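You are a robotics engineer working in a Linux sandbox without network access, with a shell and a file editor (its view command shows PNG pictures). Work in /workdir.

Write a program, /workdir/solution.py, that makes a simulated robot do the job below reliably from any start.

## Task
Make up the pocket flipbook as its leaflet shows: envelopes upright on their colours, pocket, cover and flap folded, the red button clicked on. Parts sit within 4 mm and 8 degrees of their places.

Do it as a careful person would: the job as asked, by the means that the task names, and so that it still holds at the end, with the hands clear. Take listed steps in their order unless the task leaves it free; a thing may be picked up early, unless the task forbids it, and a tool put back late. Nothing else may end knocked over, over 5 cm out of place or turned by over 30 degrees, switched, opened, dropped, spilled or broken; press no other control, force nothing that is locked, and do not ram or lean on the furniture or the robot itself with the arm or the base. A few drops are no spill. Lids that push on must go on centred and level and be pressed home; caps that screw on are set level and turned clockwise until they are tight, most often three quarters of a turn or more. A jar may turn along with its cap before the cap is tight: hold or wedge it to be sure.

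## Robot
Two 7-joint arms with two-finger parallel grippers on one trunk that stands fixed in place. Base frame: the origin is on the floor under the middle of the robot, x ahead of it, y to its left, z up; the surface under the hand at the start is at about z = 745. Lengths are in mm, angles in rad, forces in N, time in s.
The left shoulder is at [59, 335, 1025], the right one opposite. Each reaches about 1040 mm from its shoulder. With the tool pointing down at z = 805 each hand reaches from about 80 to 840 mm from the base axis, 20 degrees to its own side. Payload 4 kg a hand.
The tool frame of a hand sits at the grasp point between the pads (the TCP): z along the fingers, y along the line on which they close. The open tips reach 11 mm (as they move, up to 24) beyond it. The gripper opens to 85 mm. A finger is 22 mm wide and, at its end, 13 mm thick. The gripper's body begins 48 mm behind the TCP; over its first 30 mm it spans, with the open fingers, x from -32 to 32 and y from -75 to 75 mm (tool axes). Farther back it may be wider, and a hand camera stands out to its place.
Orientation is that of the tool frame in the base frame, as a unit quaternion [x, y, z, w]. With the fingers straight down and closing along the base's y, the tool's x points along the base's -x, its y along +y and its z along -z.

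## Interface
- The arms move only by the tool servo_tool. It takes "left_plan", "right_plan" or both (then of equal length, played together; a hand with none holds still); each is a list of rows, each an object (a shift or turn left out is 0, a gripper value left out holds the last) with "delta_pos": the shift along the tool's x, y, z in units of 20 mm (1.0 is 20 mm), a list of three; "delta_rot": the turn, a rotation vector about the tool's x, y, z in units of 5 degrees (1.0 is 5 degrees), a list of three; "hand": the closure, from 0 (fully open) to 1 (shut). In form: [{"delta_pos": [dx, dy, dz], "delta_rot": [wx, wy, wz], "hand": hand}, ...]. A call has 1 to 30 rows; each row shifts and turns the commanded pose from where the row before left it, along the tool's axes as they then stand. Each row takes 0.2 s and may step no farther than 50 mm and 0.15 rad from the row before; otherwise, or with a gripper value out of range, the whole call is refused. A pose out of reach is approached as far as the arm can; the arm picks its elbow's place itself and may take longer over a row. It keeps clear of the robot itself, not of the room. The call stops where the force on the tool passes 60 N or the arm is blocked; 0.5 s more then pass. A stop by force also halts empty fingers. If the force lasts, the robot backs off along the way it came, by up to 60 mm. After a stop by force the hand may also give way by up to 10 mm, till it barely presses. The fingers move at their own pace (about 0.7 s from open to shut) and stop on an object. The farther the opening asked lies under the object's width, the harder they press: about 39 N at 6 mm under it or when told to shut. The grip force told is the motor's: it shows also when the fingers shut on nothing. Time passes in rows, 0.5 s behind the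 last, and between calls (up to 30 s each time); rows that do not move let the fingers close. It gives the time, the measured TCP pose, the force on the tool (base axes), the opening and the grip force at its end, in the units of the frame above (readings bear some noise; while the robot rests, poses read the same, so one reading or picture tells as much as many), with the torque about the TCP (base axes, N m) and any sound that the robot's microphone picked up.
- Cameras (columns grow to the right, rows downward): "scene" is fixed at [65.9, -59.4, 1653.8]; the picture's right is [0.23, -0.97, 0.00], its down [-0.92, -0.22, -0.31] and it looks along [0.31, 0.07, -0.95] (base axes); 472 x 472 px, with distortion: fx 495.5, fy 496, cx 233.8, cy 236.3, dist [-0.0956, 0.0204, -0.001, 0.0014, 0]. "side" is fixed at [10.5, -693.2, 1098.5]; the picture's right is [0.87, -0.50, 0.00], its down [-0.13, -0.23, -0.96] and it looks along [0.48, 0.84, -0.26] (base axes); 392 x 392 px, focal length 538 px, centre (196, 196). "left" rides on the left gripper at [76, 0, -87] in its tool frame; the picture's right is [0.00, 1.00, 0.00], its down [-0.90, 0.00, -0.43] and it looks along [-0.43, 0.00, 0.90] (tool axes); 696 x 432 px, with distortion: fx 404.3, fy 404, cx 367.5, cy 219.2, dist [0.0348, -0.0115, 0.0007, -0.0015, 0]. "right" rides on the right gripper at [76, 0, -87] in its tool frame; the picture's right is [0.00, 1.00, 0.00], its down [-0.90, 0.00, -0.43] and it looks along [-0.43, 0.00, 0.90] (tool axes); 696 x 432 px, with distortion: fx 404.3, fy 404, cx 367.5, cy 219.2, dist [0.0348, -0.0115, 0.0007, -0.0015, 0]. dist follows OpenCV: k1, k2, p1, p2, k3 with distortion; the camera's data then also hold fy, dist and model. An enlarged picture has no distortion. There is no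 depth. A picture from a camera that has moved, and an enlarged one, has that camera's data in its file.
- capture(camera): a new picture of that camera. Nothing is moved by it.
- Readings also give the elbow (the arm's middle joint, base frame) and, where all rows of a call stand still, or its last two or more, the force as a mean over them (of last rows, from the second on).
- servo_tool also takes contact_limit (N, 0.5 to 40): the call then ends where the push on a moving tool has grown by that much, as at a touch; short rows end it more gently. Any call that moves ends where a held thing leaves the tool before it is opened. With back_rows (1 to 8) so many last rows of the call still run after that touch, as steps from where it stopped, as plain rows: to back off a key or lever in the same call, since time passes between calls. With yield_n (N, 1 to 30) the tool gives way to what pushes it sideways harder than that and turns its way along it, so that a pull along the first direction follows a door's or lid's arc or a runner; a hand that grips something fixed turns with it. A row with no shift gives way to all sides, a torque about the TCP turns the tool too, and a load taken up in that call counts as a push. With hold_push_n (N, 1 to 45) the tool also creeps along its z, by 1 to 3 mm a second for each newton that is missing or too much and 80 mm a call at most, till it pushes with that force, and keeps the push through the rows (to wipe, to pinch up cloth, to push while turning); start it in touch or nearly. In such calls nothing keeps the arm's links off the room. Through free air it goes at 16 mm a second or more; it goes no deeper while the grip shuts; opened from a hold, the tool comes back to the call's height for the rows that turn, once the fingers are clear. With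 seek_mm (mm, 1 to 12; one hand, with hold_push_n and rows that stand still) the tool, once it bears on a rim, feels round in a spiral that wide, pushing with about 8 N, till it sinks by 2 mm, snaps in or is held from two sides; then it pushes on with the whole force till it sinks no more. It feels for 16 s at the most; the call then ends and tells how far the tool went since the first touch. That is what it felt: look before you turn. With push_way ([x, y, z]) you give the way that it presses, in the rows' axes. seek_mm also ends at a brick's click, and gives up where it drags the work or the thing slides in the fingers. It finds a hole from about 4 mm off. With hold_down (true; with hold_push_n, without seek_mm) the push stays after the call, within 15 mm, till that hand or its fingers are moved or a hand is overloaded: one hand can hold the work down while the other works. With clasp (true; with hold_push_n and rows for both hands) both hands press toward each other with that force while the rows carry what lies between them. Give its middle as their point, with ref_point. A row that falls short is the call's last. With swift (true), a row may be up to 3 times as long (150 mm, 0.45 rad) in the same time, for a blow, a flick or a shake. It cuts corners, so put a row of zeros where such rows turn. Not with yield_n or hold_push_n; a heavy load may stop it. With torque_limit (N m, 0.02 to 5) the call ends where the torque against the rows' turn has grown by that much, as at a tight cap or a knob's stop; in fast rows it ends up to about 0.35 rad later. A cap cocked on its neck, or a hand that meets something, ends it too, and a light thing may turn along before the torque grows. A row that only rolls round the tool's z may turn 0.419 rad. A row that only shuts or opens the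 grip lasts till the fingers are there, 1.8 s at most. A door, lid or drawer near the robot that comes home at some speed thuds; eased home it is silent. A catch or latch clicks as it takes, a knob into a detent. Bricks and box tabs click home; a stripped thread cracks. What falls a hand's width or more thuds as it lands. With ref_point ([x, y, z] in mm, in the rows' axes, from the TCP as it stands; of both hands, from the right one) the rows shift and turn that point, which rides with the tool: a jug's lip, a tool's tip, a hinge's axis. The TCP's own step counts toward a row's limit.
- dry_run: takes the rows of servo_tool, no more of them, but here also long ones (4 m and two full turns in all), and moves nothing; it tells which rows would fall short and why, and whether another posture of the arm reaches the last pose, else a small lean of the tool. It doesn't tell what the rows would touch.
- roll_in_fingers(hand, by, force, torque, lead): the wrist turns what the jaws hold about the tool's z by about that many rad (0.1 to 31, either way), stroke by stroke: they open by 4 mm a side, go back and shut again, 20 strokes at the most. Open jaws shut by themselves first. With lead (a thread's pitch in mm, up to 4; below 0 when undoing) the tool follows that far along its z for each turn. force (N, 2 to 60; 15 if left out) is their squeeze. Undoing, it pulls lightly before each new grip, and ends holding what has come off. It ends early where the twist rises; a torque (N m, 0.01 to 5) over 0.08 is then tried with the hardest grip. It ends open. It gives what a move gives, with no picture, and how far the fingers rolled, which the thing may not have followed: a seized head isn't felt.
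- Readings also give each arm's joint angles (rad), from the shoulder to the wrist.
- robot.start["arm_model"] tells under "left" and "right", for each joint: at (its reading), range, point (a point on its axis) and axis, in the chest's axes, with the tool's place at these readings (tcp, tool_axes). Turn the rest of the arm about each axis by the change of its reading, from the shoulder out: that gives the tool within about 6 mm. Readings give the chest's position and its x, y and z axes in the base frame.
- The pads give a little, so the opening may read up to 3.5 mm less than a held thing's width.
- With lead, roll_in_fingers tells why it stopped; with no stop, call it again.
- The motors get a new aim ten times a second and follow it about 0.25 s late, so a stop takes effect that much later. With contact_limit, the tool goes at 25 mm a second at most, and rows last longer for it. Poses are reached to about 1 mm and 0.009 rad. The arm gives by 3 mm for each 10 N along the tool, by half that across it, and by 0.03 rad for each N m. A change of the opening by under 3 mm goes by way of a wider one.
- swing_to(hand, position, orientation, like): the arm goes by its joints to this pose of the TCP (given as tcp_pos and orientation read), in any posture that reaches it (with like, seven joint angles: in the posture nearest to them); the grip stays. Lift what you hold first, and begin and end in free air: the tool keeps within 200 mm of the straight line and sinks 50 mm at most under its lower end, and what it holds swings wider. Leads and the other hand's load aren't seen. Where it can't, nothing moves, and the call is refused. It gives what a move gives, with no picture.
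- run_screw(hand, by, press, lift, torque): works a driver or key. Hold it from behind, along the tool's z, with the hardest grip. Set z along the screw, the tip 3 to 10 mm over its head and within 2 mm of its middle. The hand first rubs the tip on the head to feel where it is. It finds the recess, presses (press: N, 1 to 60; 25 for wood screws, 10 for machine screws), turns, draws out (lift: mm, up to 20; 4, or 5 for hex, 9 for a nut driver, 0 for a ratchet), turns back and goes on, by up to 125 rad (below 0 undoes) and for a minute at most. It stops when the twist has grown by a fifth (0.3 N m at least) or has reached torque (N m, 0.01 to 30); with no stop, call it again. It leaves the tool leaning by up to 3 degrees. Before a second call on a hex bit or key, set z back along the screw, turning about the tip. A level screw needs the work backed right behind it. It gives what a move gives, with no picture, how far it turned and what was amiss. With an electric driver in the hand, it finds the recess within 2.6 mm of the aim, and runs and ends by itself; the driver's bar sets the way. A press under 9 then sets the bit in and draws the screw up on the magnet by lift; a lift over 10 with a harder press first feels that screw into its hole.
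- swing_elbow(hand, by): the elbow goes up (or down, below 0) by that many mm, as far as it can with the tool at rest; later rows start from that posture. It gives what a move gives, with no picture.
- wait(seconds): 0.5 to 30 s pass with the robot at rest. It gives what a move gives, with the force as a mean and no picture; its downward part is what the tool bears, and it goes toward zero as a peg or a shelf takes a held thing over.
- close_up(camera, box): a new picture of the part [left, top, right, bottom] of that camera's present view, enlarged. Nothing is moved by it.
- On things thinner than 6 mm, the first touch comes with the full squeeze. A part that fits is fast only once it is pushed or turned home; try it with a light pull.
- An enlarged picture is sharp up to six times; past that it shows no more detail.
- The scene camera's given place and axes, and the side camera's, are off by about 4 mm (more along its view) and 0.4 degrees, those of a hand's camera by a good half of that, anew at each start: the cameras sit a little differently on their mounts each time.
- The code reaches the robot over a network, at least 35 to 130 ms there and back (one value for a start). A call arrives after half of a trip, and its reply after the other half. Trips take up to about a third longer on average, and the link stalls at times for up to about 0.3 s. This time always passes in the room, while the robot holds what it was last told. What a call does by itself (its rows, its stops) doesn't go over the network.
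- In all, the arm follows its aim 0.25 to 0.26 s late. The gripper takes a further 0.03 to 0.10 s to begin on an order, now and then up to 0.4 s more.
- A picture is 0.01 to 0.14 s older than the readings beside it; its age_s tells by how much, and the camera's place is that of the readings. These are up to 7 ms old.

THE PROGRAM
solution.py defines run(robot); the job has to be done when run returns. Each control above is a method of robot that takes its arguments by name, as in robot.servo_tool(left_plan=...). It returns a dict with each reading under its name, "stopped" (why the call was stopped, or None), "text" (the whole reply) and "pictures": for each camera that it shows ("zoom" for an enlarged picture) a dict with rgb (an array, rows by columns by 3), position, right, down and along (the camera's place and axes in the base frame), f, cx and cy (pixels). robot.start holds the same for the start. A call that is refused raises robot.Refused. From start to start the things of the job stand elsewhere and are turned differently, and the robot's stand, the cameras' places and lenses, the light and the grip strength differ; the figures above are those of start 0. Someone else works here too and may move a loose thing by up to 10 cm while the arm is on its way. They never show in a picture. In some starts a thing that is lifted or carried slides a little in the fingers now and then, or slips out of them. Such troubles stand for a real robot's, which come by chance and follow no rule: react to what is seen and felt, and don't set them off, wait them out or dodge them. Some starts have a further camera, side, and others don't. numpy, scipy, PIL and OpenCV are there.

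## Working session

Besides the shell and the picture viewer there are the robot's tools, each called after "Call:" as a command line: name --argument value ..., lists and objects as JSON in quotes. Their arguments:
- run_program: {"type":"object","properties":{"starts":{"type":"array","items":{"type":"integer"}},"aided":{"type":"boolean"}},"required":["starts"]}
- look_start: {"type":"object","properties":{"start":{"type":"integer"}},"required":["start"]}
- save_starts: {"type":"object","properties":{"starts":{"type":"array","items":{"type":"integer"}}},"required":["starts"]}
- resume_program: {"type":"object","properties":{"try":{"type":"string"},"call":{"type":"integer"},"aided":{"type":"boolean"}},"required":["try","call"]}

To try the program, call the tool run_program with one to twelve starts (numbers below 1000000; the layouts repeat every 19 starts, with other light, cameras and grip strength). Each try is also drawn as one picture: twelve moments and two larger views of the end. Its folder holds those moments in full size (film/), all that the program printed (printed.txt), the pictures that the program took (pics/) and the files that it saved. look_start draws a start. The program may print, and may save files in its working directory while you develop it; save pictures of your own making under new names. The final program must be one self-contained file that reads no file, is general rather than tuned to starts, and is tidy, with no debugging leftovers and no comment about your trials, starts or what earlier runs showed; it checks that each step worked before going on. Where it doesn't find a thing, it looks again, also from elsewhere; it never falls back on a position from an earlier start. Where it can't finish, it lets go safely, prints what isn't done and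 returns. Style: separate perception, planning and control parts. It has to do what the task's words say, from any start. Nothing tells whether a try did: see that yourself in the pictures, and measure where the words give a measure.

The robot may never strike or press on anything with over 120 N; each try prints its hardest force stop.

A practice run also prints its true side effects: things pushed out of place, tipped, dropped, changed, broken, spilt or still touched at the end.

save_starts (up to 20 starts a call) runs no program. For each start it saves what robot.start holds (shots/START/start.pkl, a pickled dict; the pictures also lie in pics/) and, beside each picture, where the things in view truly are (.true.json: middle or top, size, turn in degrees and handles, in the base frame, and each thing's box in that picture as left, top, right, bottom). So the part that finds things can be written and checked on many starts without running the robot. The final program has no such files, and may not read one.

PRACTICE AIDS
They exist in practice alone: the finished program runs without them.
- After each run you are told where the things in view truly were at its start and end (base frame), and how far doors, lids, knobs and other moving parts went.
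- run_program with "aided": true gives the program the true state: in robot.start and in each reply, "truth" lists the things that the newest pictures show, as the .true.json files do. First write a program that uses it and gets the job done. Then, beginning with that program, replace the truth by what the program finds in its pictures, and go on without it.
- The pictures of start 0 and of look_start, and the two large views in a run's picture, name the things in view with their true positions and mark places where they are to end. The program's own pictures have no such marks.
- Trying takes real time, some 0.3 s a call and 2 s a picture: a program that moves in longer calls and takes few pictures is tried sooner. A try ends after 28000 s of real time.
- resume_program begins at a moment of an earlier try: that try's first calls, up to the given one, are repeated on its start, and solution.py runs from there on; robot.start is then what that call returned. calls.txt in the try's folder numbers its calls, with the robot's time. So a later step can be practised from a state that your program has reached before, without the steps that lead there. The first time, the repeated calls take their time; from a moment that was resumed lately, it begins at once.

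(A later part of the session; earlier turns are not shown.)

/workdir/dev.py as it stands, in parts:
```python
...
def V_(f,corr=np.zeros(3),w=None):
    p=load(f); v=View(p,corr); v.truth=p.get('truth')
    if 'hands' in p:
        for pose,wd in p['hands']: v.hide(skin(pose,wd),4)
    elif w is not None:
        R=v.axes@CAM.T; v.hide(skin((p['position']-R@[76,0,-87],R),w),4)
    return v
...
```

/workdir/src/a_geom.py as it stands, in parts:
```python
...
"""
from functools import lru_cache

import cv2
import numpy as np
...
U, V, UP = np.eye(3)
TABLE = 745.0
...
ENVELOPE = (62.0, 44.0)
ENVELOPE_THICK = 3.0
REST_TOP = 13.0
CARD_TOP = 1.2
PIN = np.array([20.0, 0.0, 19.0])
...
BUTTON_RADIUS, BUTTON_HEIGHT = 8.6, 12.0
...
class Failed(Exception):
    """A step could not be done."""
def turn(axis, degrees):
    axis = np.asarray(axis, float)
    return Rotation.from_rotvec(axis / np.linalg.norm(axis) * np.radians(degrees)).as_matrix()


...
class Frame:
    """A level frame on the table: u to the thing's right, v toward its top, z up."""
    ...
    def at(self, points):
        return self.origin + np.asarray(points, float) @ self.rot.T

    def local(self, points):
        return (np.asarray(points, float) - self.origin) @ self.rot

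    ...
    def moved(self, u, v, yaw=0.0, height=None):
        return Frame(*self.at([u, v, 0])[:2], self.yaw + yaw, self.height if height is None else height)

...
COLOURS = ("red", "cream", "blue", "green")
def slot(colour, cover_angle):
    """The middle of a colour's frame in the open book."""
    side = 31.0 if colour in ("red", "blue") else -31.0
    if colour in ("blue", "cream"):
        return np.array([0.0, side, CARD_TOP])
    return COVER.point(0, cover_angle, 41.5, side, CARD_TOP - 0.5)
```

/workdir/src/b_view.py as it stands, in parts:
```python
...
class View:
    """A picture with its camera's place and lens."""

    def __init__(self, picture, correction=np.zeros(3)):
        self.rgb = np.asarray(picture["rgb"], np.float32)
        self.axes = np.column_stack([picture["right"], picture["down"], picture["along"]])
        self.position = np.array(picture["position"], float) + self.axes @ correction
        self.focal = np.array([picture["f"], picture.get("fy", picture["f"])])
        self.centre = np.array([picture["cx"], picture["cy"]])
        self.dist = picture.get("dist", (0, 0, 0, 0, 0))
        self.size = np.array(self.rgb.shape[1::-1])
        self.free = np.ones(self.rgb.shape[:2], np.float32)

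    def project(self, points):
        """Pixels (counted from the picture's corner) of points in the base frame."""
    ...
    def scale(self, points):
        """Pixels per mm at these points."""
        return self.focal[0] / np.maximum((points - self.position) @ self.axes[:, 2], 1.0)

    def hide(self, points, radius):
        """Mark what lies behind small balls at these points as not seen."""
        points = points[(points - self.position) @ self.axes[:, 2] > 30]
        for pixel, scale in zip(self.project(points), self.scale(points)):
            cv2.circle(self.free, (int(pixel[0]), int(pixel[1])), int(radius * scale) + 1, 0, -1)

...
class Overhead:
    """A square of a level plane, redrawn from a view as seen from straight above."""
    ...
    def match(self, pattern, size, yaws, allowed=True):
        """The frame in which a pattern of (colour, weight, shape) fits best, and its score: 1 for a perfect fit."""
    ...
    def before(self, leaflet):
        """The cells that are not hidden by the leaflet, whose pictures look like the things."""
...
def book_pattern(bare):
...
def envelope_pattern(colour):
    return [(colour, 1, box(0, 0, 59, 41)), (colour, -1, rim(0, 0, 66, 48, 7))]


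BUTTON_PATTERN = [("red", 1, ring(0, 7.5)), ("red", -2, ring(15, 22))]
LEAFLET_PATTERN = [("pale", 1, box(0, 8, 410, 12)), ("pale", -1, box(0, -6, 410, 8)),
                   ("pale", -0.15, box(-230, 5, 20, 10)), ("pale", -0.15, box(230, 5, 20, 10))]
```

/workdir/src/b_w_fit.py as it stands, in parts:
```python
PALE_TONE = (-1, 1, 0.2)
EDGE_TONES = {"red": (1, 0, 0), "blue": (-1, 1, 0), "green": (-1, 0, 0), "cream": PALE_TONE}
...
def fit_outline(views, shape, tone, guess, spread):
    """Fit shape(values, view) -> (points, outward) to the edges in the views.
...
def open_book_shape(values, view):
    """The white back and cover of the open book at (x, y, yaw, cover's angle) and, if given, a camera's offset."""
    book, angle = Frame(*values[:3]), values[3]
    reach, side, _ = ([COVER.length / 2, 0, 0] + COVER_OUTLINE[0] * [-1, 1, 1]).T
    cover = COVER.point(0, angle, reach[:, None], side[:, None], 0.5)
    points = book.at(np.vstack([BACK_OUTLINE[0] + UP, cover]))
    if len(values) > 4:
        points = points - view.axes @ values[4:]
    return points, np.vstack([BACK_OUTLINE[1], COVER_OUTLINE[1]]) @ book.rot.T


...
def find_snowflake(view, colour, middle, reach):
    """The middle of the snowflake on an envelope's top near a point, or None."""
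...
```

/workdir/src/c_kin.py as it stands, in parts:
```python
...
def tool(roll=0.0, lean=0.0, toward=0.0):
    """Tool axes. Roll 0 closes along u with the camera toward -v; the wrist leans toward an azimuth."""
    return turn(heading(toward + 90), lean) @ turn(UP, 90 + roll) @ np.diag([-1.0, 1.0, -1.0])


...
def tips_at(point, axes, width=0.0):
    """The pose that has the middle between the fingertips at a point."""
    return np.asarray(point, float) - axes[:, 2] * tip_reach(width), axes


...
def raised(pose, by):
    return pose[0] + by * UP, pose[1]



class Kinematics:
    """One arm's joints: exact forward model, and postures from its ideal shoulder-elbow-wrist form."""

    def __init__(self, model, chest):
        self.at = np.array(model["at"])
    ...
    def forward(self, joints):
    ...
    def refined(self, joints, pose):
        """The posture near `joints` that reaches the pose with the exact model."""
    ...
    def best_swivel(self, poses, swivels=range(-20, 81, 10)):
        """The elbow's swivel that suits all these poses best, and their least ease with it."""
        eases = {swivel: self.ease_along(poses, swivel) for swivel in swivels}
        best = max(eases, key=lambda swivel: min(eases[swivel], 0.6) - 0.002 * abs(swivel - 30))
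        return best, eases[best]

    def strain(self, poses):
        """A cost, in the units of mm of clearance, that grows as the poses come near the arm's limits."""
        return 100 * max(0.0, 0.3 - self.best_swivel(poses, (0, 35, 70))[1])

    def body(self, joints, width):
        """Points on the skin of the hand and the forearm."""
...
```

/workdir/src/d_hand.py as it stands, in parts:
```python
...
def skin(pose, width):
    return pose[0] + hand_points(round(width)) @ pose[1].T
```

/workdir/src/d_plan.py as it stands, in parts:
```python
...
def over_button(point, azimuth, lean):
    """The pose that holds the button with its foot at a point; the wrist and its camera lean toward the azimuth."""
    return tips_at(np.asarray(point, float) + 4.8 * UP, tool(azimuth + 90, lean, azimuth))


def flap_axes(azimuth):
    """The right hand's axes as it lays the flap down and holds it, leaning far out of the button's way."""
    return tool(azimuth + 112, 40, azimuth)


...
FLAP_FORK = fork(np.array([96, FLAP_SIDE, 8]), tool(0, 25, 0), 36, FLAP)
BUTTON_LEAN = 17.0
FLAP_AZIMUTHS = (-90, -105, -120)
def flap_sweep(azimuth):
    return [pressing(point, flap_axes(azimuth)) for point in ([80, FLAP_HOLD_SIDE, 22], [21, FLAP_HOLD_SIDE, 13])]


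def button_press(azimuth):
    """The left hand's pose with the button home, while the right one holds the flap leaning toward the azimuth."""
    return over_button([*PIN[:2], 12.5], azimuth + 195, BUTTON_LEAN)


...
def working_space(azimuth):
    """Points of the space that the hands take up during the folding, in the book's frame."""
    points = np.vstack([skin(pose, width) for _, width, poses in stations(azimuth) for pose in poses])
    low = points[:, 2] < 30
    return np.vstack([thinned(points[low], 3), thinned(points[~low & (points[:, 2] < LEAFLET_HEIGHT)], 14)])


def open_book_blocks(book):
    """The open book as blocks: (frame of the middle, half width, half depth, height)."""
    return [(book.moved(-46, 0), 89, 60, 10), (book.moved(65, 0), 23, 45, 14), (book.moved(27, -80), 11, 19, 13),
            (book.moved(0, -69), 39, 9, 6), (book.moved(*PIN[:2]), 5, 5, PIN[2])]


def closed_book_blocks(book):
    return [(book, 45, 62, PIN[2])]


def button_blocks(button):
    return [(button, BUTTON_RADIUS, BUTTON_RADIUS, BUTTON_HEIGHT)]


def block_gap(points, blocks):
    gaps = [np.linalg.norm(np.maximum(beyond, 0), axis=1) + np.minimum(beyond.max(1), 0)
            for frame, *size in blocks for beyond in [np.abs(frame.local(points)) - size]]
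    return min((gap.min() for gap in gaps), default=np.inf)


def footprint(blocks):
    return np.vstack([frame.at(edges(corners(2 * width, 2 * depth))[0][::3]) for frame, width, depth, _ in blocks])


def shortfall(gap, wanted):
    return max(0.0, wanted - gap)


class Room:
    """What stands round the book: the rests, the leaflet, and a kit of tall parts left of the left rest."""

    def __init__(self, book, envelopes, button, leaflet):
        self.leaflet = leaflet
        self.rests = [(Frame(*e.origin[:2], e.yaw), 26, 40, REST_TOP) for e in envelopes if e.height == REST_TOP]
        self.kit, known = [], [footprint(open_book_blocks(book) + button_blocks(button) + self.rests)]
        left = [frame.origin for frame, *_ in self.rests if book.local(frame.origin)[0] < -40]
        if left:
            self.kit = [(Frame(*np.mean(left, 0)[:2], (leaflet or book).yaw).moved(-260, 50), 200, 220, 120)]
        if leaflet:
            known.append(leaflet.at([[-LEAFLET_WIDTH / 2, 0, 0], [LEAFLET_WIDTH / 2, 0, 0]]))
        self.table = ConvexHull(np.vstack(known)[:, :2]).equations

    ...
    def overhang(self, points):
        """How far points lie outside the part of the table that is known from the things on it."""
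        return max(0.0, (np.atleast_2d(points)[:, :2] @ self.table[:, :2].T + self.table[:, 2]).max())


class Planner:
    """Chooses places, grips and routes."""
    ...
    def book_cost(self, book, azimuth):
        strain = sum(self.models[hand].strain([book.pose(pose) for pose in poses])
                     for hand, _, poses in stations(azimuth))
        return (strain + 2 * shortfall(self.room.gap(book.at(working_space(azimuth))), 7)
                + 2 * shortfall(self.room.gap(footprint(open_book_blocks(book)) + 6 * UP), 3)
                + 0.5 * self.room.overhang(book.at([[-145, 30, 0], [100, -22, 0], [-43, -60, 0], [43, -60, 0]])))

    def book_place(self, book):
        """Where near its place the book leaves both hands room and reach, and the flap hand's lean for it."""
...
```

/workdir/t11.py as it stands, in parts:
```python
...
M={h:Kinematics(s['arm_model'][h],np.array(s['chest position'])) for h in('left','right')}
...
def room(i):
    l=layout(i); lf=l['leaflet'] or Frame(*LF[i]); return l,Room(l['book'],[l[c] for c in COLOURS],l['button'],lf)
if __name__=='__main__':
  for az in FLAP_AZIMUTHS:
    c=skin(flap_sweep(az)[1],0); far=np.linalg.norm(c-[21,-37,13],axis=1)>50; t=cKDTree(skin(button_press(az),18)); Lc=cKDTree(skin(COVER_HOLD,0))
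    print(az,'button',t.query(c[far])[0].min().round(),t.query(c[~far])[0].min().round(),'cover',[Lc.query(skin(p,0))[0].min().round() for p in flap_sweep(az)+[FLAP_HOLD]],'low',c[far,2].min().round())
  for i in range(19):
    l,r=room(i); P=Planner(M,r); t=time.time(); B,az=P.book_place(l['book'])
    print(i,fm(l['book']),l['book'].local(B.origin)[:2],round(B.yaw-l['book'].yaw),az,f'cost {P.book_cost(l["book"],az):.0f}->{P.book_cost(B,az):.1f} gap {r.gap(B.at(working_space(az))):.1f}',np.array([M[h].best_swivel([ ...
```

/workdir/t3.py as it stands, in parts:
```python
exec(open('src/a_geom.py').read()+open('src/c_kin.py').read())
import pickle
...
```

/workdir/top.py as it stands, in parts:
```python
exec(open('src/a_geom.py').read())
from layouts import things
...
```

```bash
cd /workdir; python3 - <<'E'
s=open('src/c_kin.py').read()
s=s.replace("self.best_swivel(poses, (0, 35, 70))","self.best_swivel(poses, (-20, 10, 40, 70))")
s=s.replace('''    return pose[0] + by * UP, pose[1]
''','''    return pose[0] + by * UP, pose[1]


def backed(pose, by):
    """A pose drawn back along the fingers."""
    return pose[0] - by * pose[1][:, 2], pose[1]

''')
open('src/c_kin.py','w').write(s)
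s=open('src/b_view.py').read()
s=s.replace('''    """A picture with its camera's place and lens."""

    def __init__(self, picture, correction=np.zeros(3)):''','''    """A picture with its camera's place and lens; `correction` shifts that place, in the axes of its `mount`."""

    def __init__(self, picture, mount=np.eye(3), correction=(0, 0, 0)):''').replace("self.position = np.array(picture[\"position\"], float) + self.axes @ correction","self.mount = mount\n        self.position = np.array(picture[\"position\"], float) + mount @ correction")
open('src/b_view.py','w').write(s)
s=open('src/b_w_fit.py').read()
s=s.replace("view.axes @ values[4:]","view.mount @ values[4:]")
s+='''

def spot_book(view, near, span, bare=False):
    """The open book, roughly, by its coloured frames; or None."""
    yaws = range(-165, -14, 5)
    book, score = Overhead(view, near, 4, span, 3).match(book_pattern(bare), 150, yaws)
    return book if score > 0.3 else None


def spot_leaflet(view, book):
    """The middle of the leaflet's foot behind the book, or None."""
    over = Overhead(view, book.at([0, 170, 0]), 0, 420, 3)
    u, v, _ = np.moveaxis(book.local(over.points), -1, 0)
    leaflet, score = over.match(LEAFLET_PATTERN, 245, book.yaw + np.arange(-46, 47, 2),
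                                (np.abs(u) < 260) & (v > 55) & (v < 320))
    return leaflet if score > 0.4 else None


def spot(name, view, near, span, leaflet):
    """An envelope or the button, roughly; or None."""
    if name == "button":
        over = Overhead(view, near, BUTTON_HEIGHT / 2, span, 2)
        frame, score = over.match(BUTTON_PATTERN, 22, [0], over.before(leaflet))
    else:
        over = Overhead(view, near, REST_TOP, span, 2.5)
        frame, score = over.match(envelope_pattern(name), 55, range(-180, 0, 6), over.before(leaflet))
    return frame if score > (0.5 if name == "button" else 0.6) else None


def measure_book(view, guess, cover_angles=(5,)):
    """The open book and its cover's angle from its white outline, or None."""
    fits = [fit_outline([view], open_book_shape, PALE_TONE, [*guess.origin[:2], guess.yaw, angle], [10, 10, 5, 4])
            for angle in cover_angles]
    values, share = max(fits, key=lambda fit: fit[1])
    return (Frame(*values[:3]), values[3]) if share > 0.6 else None


def measure_camera(views, guess):
    """The offset of a hand's camera, from views of the book with the hand turned differently; or None."""
    values, share = fit_outline(views, open_book_shape, PALE_TONE, [*guess.origin[:2], guess.yaw, 6, 0, 0, 0],
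                                [20, 20, 10, 3, 4, 4, 4])
    return (Frame(*values[:3]), values[4:]) if share > 0.8 and np.abs(values[4:]).max() < 10 else None


def along_sight(view, frame, height):
    """A frame moved along the line of sight to the height at which the thing is known to lie."""
    sight = frame.origin - view.position
    return Frame(*(frame.origin + sight * (height - frame.height) / sight[2])[:2], frame.yaw, height)


def measure_envelope(view, colour, guess, book):
    """An envelope's underside, with v toward its snowflake; or None."""
    values, share = fit_outline([view], envelope_shape, EDGE_TONES[colour],
                                [*guess.origin[:2], guess.yaw, REST_TOP - ENVELOPE_THICK], [20, 20, 10, 10])
    if share < 0.55 or not -12 < values[3] < REST_TOP + 8:
        return None
    frame = Frame(*values)
    u, v, _ = book.local(frame.origin)
    on_book = -135 < u < 85 and abs(v) < 60
    frame = along_sight(view, frame, 3.0 if on_book else REST_TOP if frame.height > 5 else 0.0)
    for candidate in (frame, frame.moved(0, 0, 180)):
        if find_snowflake(view, colour, candidate.at(SNOWFLAKE), 3) is not None:
            return candidate
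    return None


def measure_button(view, guess, held=False):
    """The middle of the button's foot, or None. A held button's height is taken as known."""
    values, share = fit_outline([view], button_shape, EDGE_TONES["red"], [*guess.origin[:2], guess.height],
                                [20, 20, 0.01 if held else 6])
    if share < (0.5 if held else 0.65) or abs(values[2] - guess.height) > 30:
        return None
    return along_sight(view, Frame(*values[:2], 0, values[2]), guess.height)


class Eyes:
    """Takes pictures, with the hand cameras' offsets taken out and the hands masked."""

    def __init__(self, robot, arms):
        self.robot, self.arms = robot, {arm.name: arm for arm in arms}
        self.corrections = {arm.name: np.zeros(3) for arm in arms}

    def view(self, camera, around=None, radius=30):
        """A new view; enlarged round a point, if one is given."""
        view = self.wrap(camera, self.robot.capture(camera=camera)["pictures"][camera])
        if around is not None:
            pixel, half = view.project(around), radius * view.scale(around) * np.array([1.4, 1])
            part = np.clip([pixel - half, pixel + half], 0, view.size).astype(int)
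            if np.all(part[1] - part[0] > 20):
                view = self.wrap(camera, self.robot.close_up(camera=camera, box=part.ravel().tolist())["pictures"]["zoom"])
        return view

    def wrap(self, camera, picture):
        if camera not in self.arms:
            return View(picture)
        view = View(picture, self.arms[camera].rot, self.corrections[camera])
        for arm in self.arms.values():
            view.hide(skin((arm.pos, arm.rot), arm.width), 2.5)
        return view
'''
open('src/b_w_fit.py','w').write(s)
s=open('src/a_geom.py').read()
s=s.replace("ENVELOPE_THICK = 3.0\n","ENVELOPE_THICK = 3.0\nSNOWFLAKE = np.array([0.0, 9.0, ENVELOPE_THICK])\n")
open('src/a_geom.py','w').write(s)
s=open('src/d_plan.py').read()
s=s.replace('''def flap_axes(''','''def over_envelope(pitch, roll):
    """The pose that grips an envelope across its width, in its frame, with the tips just under it."""
    return tips_at([0, 0, -1.2 + 0.07 * abs(pitch)], tool(roll, pitch, 90), ENVELOPE[0])


def looking_at(point, azimuth, height=135.0):
    """An upright pose above a point, with the camera toward an azimuth."""
    return np.array([*point[:2], TABLE + height]), tool(azimuth + 90)


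def parked(model):
    return looking_at([330, 430 * model.outward], 180, 275)


def flap_axes(''')
s=s.replace('''        self.leaflet = leaflet
''','''        self.leaflet = leaflet
''').replace('''    def __init__(self, book, envelopes, button, leaflet):
        self.leaflet = leaflet
        self.rests = [(Frame(*e.origin[:2], e.yaw), 26, 40, REST_TOP) for e in envelopes if e.height == REST_TOP]
        self.kit, known = [], [footprint(open_book_blocks(book) + button_blocks(button) + self.rests)]
''','''    def __init__(self):
        self.leaflet, self.rests, self.kit, self.table = None, [], [], None

    def furnish(self, book, envelopes, button):
        leaflet = self.leaflet
        self.rests = [(Frame(*e.origin[:2], e.yaw), 26, 40, REST_TOP) for e in envelopes if e.height == REST_TOP]
        known = [footprint(open_book_blocks(book) + button_blocks(button) + self.rests)]
''')
s+='''
    def envelope_grip(self, envelope, target):
        """The hand, and its pose in the envelope's frame, that reach both the envelope and its place."""
        def cost(choice):
            hand, pitch, roll = choice
            model, grip = self.models[hand], over_envelope(pitch, roll)
            pick = envelope.pose(grip)
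            return (model.strain([raised(pick, 75), pick, target.pose(grip)]) + (roll != 0) * 3
                    + abs(pitch) * (0.3 if envelope.height == REST_TOP else 2)
                    - 0.005 * model.outward * target_side + shortfall(self.room.gap(skin(pick, 74)[::5] + 15 * UP), 3))

        target_side = envelope.origin[1] - target.origin[1]
        hand, pitch, roll = min(product(self.models, (0, 7, -7, -14), (0, 180)), key=cost)
        return hand, over_envelope(pitch, roll)

    def look(self, point, hands, other=None):
        """A hand and a pose from which it sees a point well."""
        def cost(choice):
            hand, azimuth, lean = choice
            pose = view_pose(azimuth, lean)
            crowd = shortfall(other.query(skin(pose, 60)[::5])[0].min(), 25) if other else 0
            return (self.models[hand].strain([pose]) + 0.02 * abs(wrap(azimuth - 180)) + 0.2 * lean + 2 * crowd
                    + 2 * shortfall(self.room.gap(skin(pose, 60)[::5]), 20) - 0.004 * self.models[hand].outward * point[1])

        def view_pose(azimuth, lean):
            return backed(tips_at([*point[:2], TABLE], tool(azimuth + 90, lean, azimuth)), 125)

        hand, azimuth, lean = min(product(hands, range(45, 316, 45), (0, 20)), key=cost)
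        return hand, view_pose(azimuth, lean)

    def button_grip(self, hands, places, lean, blocks, other=None, then=None):
        """(cost, hand, azimuth) of the best grip on the button at each of `places` in turn."""
        def cost(hand, azimuth):
            poses = [over_button(place.origin, azimuth, lean) for place in places]
            points = np.vstack([skin(pose, BUTTON_OPENING) for pose in poses])
            total = self.models[hand].strain(poses + [then] if then else poses)
            total += 2 * shortfall(self.room.gap(points, blocks + self.room.kit), 5)
            if other:
                total += 2 * shortfall(other.query(points[::3], distance_upper_bound=30)[0].min(), 20)
            return total + 0.3 * Rotation.from_matrix(poses[0][1].T @ (then[1] if then else tool(270))).magnitude()

        return min((cost(hand, azimuth), hand, azimuth) for hand in hands for azimuth in range(0, 360, 15))

    def button_place(self, button, book, goal, azimuth):
        """Where the button is out of the folding's way and in the left hand's reach at the end; None if it is so now."""
        right = self.models["right"]
        sweep = [goal.pose(pose) for pose in flap_sweep(azimuth)]
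        posture = right.posture(*sweep[-1], right.best_swivel(sweep)[0])
        holder = cKDTree(skin(sweep[-1], 0) if posture is None else right.body(posture, 0))
        hands, press = goal.at(working_space(azimuth)), goal.pose(button_press(azimuth))

        def crowding(place, margin):
            point = place.at([[0, 0, 5]])
            return 2 * (shortfall(block_gap(hands, button_blocks(place)), 8)
                        + shortfall(self.room.gap(point, open_book_blocks(book) + open_book_blocks(goal)), margin))

        def reach(place):
            return self.button_grip(["left"], [place], BUTTON_LEAN, closed_book_blocks(goal), holder, press)[0]

        best, best_cost = None, crowding(button, 13) + reach(button) - 3
        spots = [goal.moved(u, v) for u in range(-190, -9, 15) for v in (85, 100, 115, -85, -100, -115)]
        for place in sorted(spots, key=lambda spot: np.linalg.norm(spot.origin - goal.at([-80, 90, 0]))):
            cost = crowding(place, 22) + 2 * self.room.overhang(place.origin)
            if best_cost > 1 and cost < best_cost and (cost := cost + reach(place)) < best_cost:
                best, best_cost = Frame(*place.origin[:2], 0), cost
        return best

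    def routes(self, hand, joints, width, poses, other):
        """Ways through the air to the first of the poses, as lists of (pose, posture), the safest first."""
        model = self.models[hand]
        swivel, ease = model.best_swivel(poses)
        if ease < -0.2:
            raise Failed(f"a pose is out of the {hand} arm's reach")
        here, goal = model.forward(joints)[:2], poses[0]

        def clearance(way):
            postures = [joints] + [posture for _, posture in way]
            path = [np.linspace(a, b, int(np.abs(b - a).max() / 0.15) + 3)[1:-1] for a, b in zip(postures, postures[1:])]
            points = np.vstack([model.body(posture, width)[::4] for posture in np.vstack(path)])
            return min(self.room.gap(points, self.room.kit), points[:, 2].min() - TABLE - PIN[2],
                       other.query(points, distance_upper_bound=30)[0].min())

        found = []
        for via in ([], [raised(goal, 80)], [raised(here, 80)], [raised(here, 100), raised(goal, 100)],
                    [raised(here, 80), parked(model), raised(goal, 100)]):
            postures = [model.posture(*pose, swivel) for pose in via + [goal]]
            if all(model.ease(posture) > -0.2 for posture in postures):
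                way = [(pose, model.refined(posture, pose)) for pose, posture in zip(via + [goal], postures)]
                gap = clearance(way)
                if gap >= 15:
                    yield way
                else:
                    found.append((gap, way))
        yield from (way for gap, way in sorted(found, key=lambda item: -item[0]) if gap > 0)
'''
s=s.replace("BUTTON_LEAN = 17.0","BUTTON_LEAN, BUTTON_OPENING = 17.0, 29.0")
open('src/d_plan.py','w').write(s)
s=open('src/a_geom.py').read()
s=s.replace("from functools import lru_cache\n","from functools import lru_cache\nfrom itertools import product\n")
open('src/a_geom.py','w').write(s)
s=open('dev.py').read()
s=s.replace("v=View(p,corr)","v=View(p,p.get('mount',np.eye(3)),p.get('corr',corr))")
open('dev.py','w').write(s)
s=open('t11.py').read()
s=s.replace("return l,Room(l['book'],[l[c] for c in COLOURS],l['button'],lf)","r=Room(); r.leaflet=lf; r.furnish(l['book'],[l[c] for c in COLOURS],l['button']); return l,r")
s=s[:s.index("if __name__")]+'''if __name__=='__main__':
  for i in range(19):
    l,r=room(i); P=Planner(M,r); t=time.time(); B,az=P.book_place(l['book']); sp=P.button_place(l['button'],l['book'],B,az)
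    sw=[B.pose(p) for p in flap_sweep(az)]; H=cKDTree(M['right'].body(M['right'].posture(*sw[-1],M['right'].best_swivel(sw)[0]),0))
    g=P.button_grip(['left'],[sp or l['button']],BUTTON_LEAN,closed_book_blocks(B),H,B.pose(button_press(az)))
    st=P.button_grip(M,[l['button'],sp],0,open_book_blocks(l['book'])) if sp else None
    env=[]
    for c in COLOURS:
        h,grip=P.envelope_grip(l[c],B.moved(*slot(c,5)[:2],0,2)); env.append(h[0]+f'{np.degrees(np.arcsin(grip[1][1,2])):.0f}{"F" if grip[1][1,0]>0 else ""}')
    print(i,np.round(l['book'].local(B.origin)[:2]),round(B.yaw-l['book'].yaw),az,f'cost {P.book_cost(B,az):.1f}','btn',np.round(B.local(l['button'].origin)[:2]),'->',sp and np.round(B.local(sp.origin)[:2]),f'pick {g[0]:.1f} az {wrap(g[2]-B.yaw):.0f}',st and (round(st[0],1),*st[1:]),env,f'{time.time()-t:.1f}s')
'''
open('t11.py','w').write(s)
E
python3 t11.py
```

```text
0 [24. 15.] -8 -120 cost 0.0 btn [ 10. 138.] -> None pick 0.3 az 17 None ['l0', 'l0', 'r0', 'r0'] 2.5s
1 [-18.   0.] -8 -105 cost 0.0 btn [ 15. 111.] -> None pick 0.3 az 41 None ['l0', 'l0', 'r0', 'r0'] 2.5s
2 [-6.  9.] 8 -105 cost 0.0 btn [ 93. -96.] -> [-100.  -85.] pick 0.3 az 154 (0.0, 'left', 180) ['l0', 'l0', 'r0', 'r0'] 3.8s
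3 [27.  6.] 0 -105 cost 0.0 btn [75. -4.] -> [-85.  85.] pick 0.5 az -169 (np.float64(7.5), 'left', 90) ['l0', 'l0', 'r0', 'r0'] 3.3s
4 [0. 0.] 0 -90 cost 1.1 btn [   7. -119.] -> [-85.  85.] pick 0.2 az 141 (0.1, 'left', 165) ['l14F', 'l0F', 'r0', 'r0'] 3.0s
5 [-12.   3.] 0 -105 cost 0.0 btn [-132. -124.] -> None pick 0.3 az 141 None ['l0', 'l0', 'r0', 'r0'] 2.0s
6 [-9.  3.] 0 -90 cost 0.0 btn [ 172. -167.] -> None pick 0.2 az 67 None ['l0', 'l0', 'r0', 'r0'] 2.4s
7 [0. 0.] 0 -90 cost 0.0 btn [176. 204.] -> None pick 0.3 az 155 None ['l0', 'r0', 'r0', 'r0'] 2.0s
8 [-18.  33.] 10 -105 cost 2.4 btn [132. -64.] -> None pick 0.4 az 20 None ['l0', 'l0', 'r0', 'r-7'] 1.9s
9 [ 6. -0.] 0 -90 cost 0.0 btn [ 19. 107.] -> None pick 0.1 az 129 None ['l0', 'l0', 'r0', 'r0'] 1.7s
10 [0. 0.] 0 -105 cost 0.0 btn [  76. -130.] -> [-85.  85.] pick 0.0 az 97 (0.1, 'left', 195) ['l0', 'l0', 'r0', 'r0'] 1.9s
11 [-21.  -0.] 0 -105 cost 0.0 btn [-136.  102.] -> None pick 0.2 az 47 None ['l0', 'l0', 'r0', 'r-7'] 1.5s
12 [0. 0.] 0 -90 cost 0.0 btn [ -31. -162.] -> [-85.  85.] pick 0.6 az -146 (0.0, 'left', 180) ['l0', 'l0', 'r0', 'r0'] 2.7s
13 [ 6. 33.] -20 -120 cost 0.0 btn [ -34. -138.] -> [-70.  85.] pick 0.9 az -116 (0.0, 'left', 180) ['l0', 'l0', 'r0', 'r0'] 5.5s
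14 [-6.  3.] 0 -120 cost 0.0 btn [-115. -140.] -> None pick 1.0 az 161 None ['l0', 'l0', 'r0', 'r0'] 2.8s
15 [ 9. -0.] 0 -105 cost 0.0 btn [210. 127.] -> None pick 0.6 az -158 None ['l0', 'l0', 'r0', 'r-7'] 3.4s
16 [0. 0.] 0 -90 cost 0.1 btn [ 93. -45.] -> [-85. -85.] pick 0.1 az 130 (np.float64(7.0), 'left', 225) ['l0', 'l0', 'r0', 'r0'] 4.6s
17 [0. 0.] 0 -90 cost 0.0 btn [  24. -118.] -> [-85.  85.] pick 0.2 az 149 (0.1, 'left', 165) ['l0', 'l0', 'r0', 'r0'] 3.3s
18 [-3.  9.] 0 -105 cost 0.0 btn [ 133. -106.] -> None pick 0.5 az 4 None ['l0', 'l0', 'r0', 'r0'] 2.5s
```

```bash
cd /workdir; wc -l src/*.py; cat src/a_geom.py; cat src/c_kin.py
```

```text
  112 src/a_geom.py
  146 src/b_view.py
  226 src/b_w_fit.py
  138 src/c_kin.py
   36 src/d_hand.py
  274 src/d_plan.py
  119 src/e_ctl.py
   83 src/x_dev.py
 1134 total
"""Makes up the pocket flipbook: envelopes, pocket, cover, flap and button.

The parts of this file: geometry and dimensions, perception, planning, control, and the job's steps.
Lengths are in mm, angles in degrees (joints in rad), forces in N.
"""
from functools import lru_cache
from itertools import product

import cv2
import numpy as np
from scipy.optimize import least_squares
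from scipy.spatial import ConvexHull, cKDTree
from scipy.spatial.transform import Rotation

# ======================================================================== geometry and dimensions

U, V, UP = np.eye(3)
TABLE = 745.0

FULL_OPEN = 85.5
PAD = 6.35

ENVELOPE = (62.0, 44.0)
ENVELOPE_THICK = 3.0
SNOWFLAKE = np.array([0.0, 9.0, ENVELOPE_THICK])
REST_TOP = 13.0
CARD_TOP = 1.2
PIN = np.array([20.0, 0.0, 19.0])
PIN_SEEN = 17.3
BUTTON_RADIUS, BUTTON_HEIGHT = 8.6, 12.0
BUTTON_PROFILE = [(0, 0), (0, 9.3), (0.8, 10.6), (2.5, 11.5), (5, 12)]
LEAFLET_WIDTH, LEAFLET_HEIGHT, LEAFLET_LEAN = 420.0, 265.0, 32.0


class Failed(Exception):
    """A step could not be done."""


def turn(axis, degrees):
    axis = np.asarray(axis, float)
    return Rotation.from_rotvec(axis / np.linalg.norm(axis) * np.radians(degrees)).as_matrix()


def heading(degrees):
    a = np.radians(degrees)
    return np.array([np.cos(a), np.sin(a), 0.0])


def wrap(degrees):
    return (degrees + 180.0) % 360.0 - 180.0


def unit(vectors):
    return vectors / np.linalg.norm(vectors, axis=-1, keepdims=True)


class Frame:
    """A level frame on the table: u to the thing's right, v toward its top, z up."""

    def __init__(self, x, y, yaw, height=0.0):
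        self.origin = np.array([x, y, TABLE + height], float)
        self.yaw, self.height = float(wrap(yaw)), height
        self.u, self.v = heading(yaw), heading(yaw + 90)
        self.rot = np.column_stack([self.u, self.v, UP])

    def at(self, points):
        return self.origin + np.asarray(points, float) @ self.rot.T

    def local(self, points):
        return (np.asarray(points, float) - self.origin) @ self.rot

    def pose(self, pose):
        """A tool pose (position, axes) given in this frame, in the base frame."""
        return self.at(pose[0]), self.rot @ pose[1]

    def moved(self, u, v, yaw=0.0, height=None):
        return Frame(*self.at([u, v, 0])[:2], self.yaw + yaw, self.height if height is None else height)

    def offset(self, other):
        """How far another frame lies from this one, and by how much it is turned."""
        return np.linalg.norm((other.origin - self.origin)[:2]), abs(wrap(other.yaw - self.yaw))


class Fold:
    """A panel that hangs on the book's back by a narrow strip, with a score on either side of the strip."""

    def __init__(self, azimuth, hinge, strip, length):
        self.azimuth, self.hinge, self.strip, self.length = azimuth, hinge, strip, length
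        self.out = heading(azimuth)

    def along(self, angle):
        """The direction from the hinge to the edge of a panel that is lifted by this angle."""
        return self.out * np.cos(np.radians(angle)) + UP * np.sin(np.radians(angle))

    def point(self, strip_angle, angle, reach, side, face=-0.5):
        """A point `reach` up the panel, `side` along its hinge and `face` off its middle toward the inside."""
        root = self.out * self.hinge + self.strip * self.along(strip_angle) + 0.5 * UP
        return root + reach * self.along(angle) + face * self.along(angle + 90) + side * np.abs(np.cross(UP, self.out))


POCKET = Fold(-90, 60.0, 4.7, 36.0)
COVER = Fold(180, 43.0, 8.7, 83.0)
FLAP = Fold(0, 43.0, 10.8, 36.0)
COLOURS = ("red", "cream", "blue", "green")


def slot(colour, cover_angle):
    """The middle of a colour's frame in the open book."""
    side = 31.0 if colour in ("red", "blue") else -31.0
    if colour in ("blue", "cream"):
        return np.array([0.0, side, CARD_TOP])
    return COVER.point(0, cover_angle, 41.5, side, CARD_TOP - 0.5)


# ======================================================================== planning

def tool(roll=0.0, lean=0.0, toward=0.0):
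    """Tool axes. Roll 0 closes along u with the camera toward -v; the wrist leans toward an azimuth."""
    return turn(heading(toward + 90), lean) @ turn(UP, 90 + roll) @ np.diag([-1.0, 1.0, -1.0])


def tip_reach(width):
    """How far the fingertips stand out beyond the TCP at this opening."""
    return float(np.interp(width, [0, 20, 43, 60, 73, 85], [24, 24, 22.1, 19, 15.3, 10.8]))


def tips_at(point, axes, width=0.0):
    """The pose that has the middle between the fingertips at a point."""
    return np.asarray(point, float) - axes[:, 2] * tip_reach(width), axes


def lowest_tip(axes):
    """From the TCP to the lowest spot of the shut fingertips."""
    corners = np.array([[x, y, tip_reach(0)] for x in (-8, 8) for y in (-PAD, PAD)]) @ axes.T
    return corners[corners[:, 2] < corners[:, 2].min() + 0.3].mean(0)


def pressing(point, axes):
    """The pose in which the shut fingers bear on a point from above."""
    return np.asarray(point, float) - lowest_tip(axes), axes


def raised(pose, by):
    return pose[0] + by * UP, pose[1]


def backed(pose, by):
    """A pose drawn back along the fingers."""
    return pose[0] - by * pose[1][:, 2], pose[1]




class Kinematics:
    """One arm's joints: exact forward model, and postures from its ideal shoulder-elbow-wrist form."""

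    def __init__(self, model, chest):
        self.at = np.array(model["at"])
        self.range = np.array(model["range"])
        self.points = np.array(model["point"]) + chest
        self.axes = np.array(model["axis"])
        self.axes /= np.linalg.norm(self.axes, axis=1)[:, None]
        self.tcp = np.array(model["tcp"]) + chest
        self.rot = Rotation.from_matrix(np.array(model["tool_axes"]).T).as_matrix()
        tcp, self.rot_zero, points, axes = self.forward(np.zeros(7))
        self.signs = np.sign([axes[i][1 if i % 2 else 2] for i in range(7)])
        self.shoulder = np.array([points[0][0], points[0][1], points[1][2]])
        self.upper, self.fore, self.hand = np.diff([points[1][2], points[3][2], points[5][2], tcp[2]])
        self.outward = np.sign(self.shoulder[1])

    def forward(self, joints):
        rot, shift, points, axes = np.eye(3), np.zeros(3), [], []
        turns = Rotation.from_rotvec(self.axes * (joints - self.at)[:, None]).as_matrix()
        for axis, point, step in zip(self.axes, self.points, turns):
            points.append(rot @ point + shift)
            axes.append(rot @ axis)
            shift = shift + rot @ (point - step @ point)
            rot = rot @ step
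        return rot @ self.tcp + shift, rot @ self.rot, np.array(points), np.array(axes)

    def posture(self, pos, rot, swivel):
        """Joint angles with the elbow swung outward from the top by `swivel` degrees, or None."""
        wrist = pos - self.hand * rot[:, 2]
        span = np.linalg.norm(wrist - self.shoulder)
        bend = (span ** 2 - self.upper ** 2 - self.fore ** 2) / (2 * self.upper * self.fore)
        if abs(bend) >= 1:
            return None
        line = (wrist - self.shoulder) / span
        top = UP - line * line[2]
        top /= np.linalg.norm(top)
        angle = np.radians(swivel)
        out = np.cos(angle) * top + np.sin(angle) * self.outward * cross(top, line)
        along = (span ** 2 + self.upper ** 2 - self.fore ** 2) / (2 * span)
        elbow = self.shoulder + along * line + np.sqrt(self.upper ** 2 - along ** 2) * out
        upper, fore = (elbow - self.shoulder) / self.upper, (wrist - elbow) / self.fore
        hinge = cross(upper, fore)
        hinge /= np.linalg.norm(hinge)
        first = zyz(np.column_stack([cross(hinge, upper), hinge, upper]))
        last = zyz(np.array([cross(hinge, fore), hinge, fore]) @ rot @ self.rot_zero.T)
        return np.array([*first, np.arccos(bend), *last]) * self.signs

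    def refined(self, joints, pose):
        """The posture near `joints` that reaches the pose with the exact model."""
        for _ in range(2):
            tcp, rot, points, axes = self.forward(joints)
            rates = np.vstack([np.cross(axes, tcp - points).T, self.hand * axes.T])
            error = np.r_[pose[0] - tcp, self.hand * Rotation.from_matrix(pose[1] @ rot.T).as_rotvec()]
            joints = joints + np.linalg.lstsq(rates, error, rcond=0.01)[0]
        return joints

    def ease(self, joints):
        """The least distance (rad) of a posture from a joint's stop or from a singular joint."""
        if joints is None:
            return -1.0
        room = np.minimum(joints - self.range[:, 0], self.range[:, 1] - joints)
        room[3] = min(3 * (self.range[3, 1] - joints[3]), joints[3] - 0.2)
        return float(min(room.min(), abs(joints[1]) - 0.05, abs(joints[5]) - 0.1))

    def ease_along(self, poses, swivel):
        """The least ease of poses that follow each other, below 0 if a joint would have to pass its stop."""
        postures = [self.posture(*pose, swivel) for pose in poses]
        ease = min(map(self.ease, postures))
        return -0.5 if ease > 0 and np.ptp(postures, axis=0).max() > np.pi else ease

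    def best_swivel(self, poses, swivels=range(-20, 81, 10)):
        """The elbow's swivel that suits all these poses best, and their least ease with it."""
        eases = {swivel: self.ease_along(poses, swivel) for swivel in swivels}
        best = max(eases, key=lambda swivel: min(eases[swivel], 0.6) - 0.002 * abs(swivel - 30))
        return best, eases[best]

    def strain(self, poses):
        """A cost, in the units of mm of clearance, that grows as the poses come near the arm's limits."""
        return 100 * max(0.0, 0.3 - self.best_swivel(poses, (-20, 10, 40, 70))[1])

    def body(self, joints, width):
        """Points on the skin of the hand and the forearm."""
        tcp, rot, points, axes = self.forward(joints)
        across = np.array([axes[3], cross(axes[3], axes[4])])
        ring = 55 * np.array([heading(a)[:2] for a in range(0, 360, 30)]) @ across
        forearm = np.linspace(points[3], points[5], 10)[:, None] + ring
        return np.vstack([skin((tcp, rot), width), forearm.reshape(-1, 3)])


def cross(a, b):
    """np.cross for two single vectors, and much quicker."""
    return np.array([a[1] * b[2] - a[2] * b[1], a[2] * b[0] - a[0] * b[2], a[0] * b[1] - a[1] * b[0]])


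def zyz(m):
    return np.arctan2(m[1, 2], m[0, 2]), np.arccos(np.clip(m[2, 2], -1, 1)), np.arctan2(m[2, 1], -m[2, 0])
```

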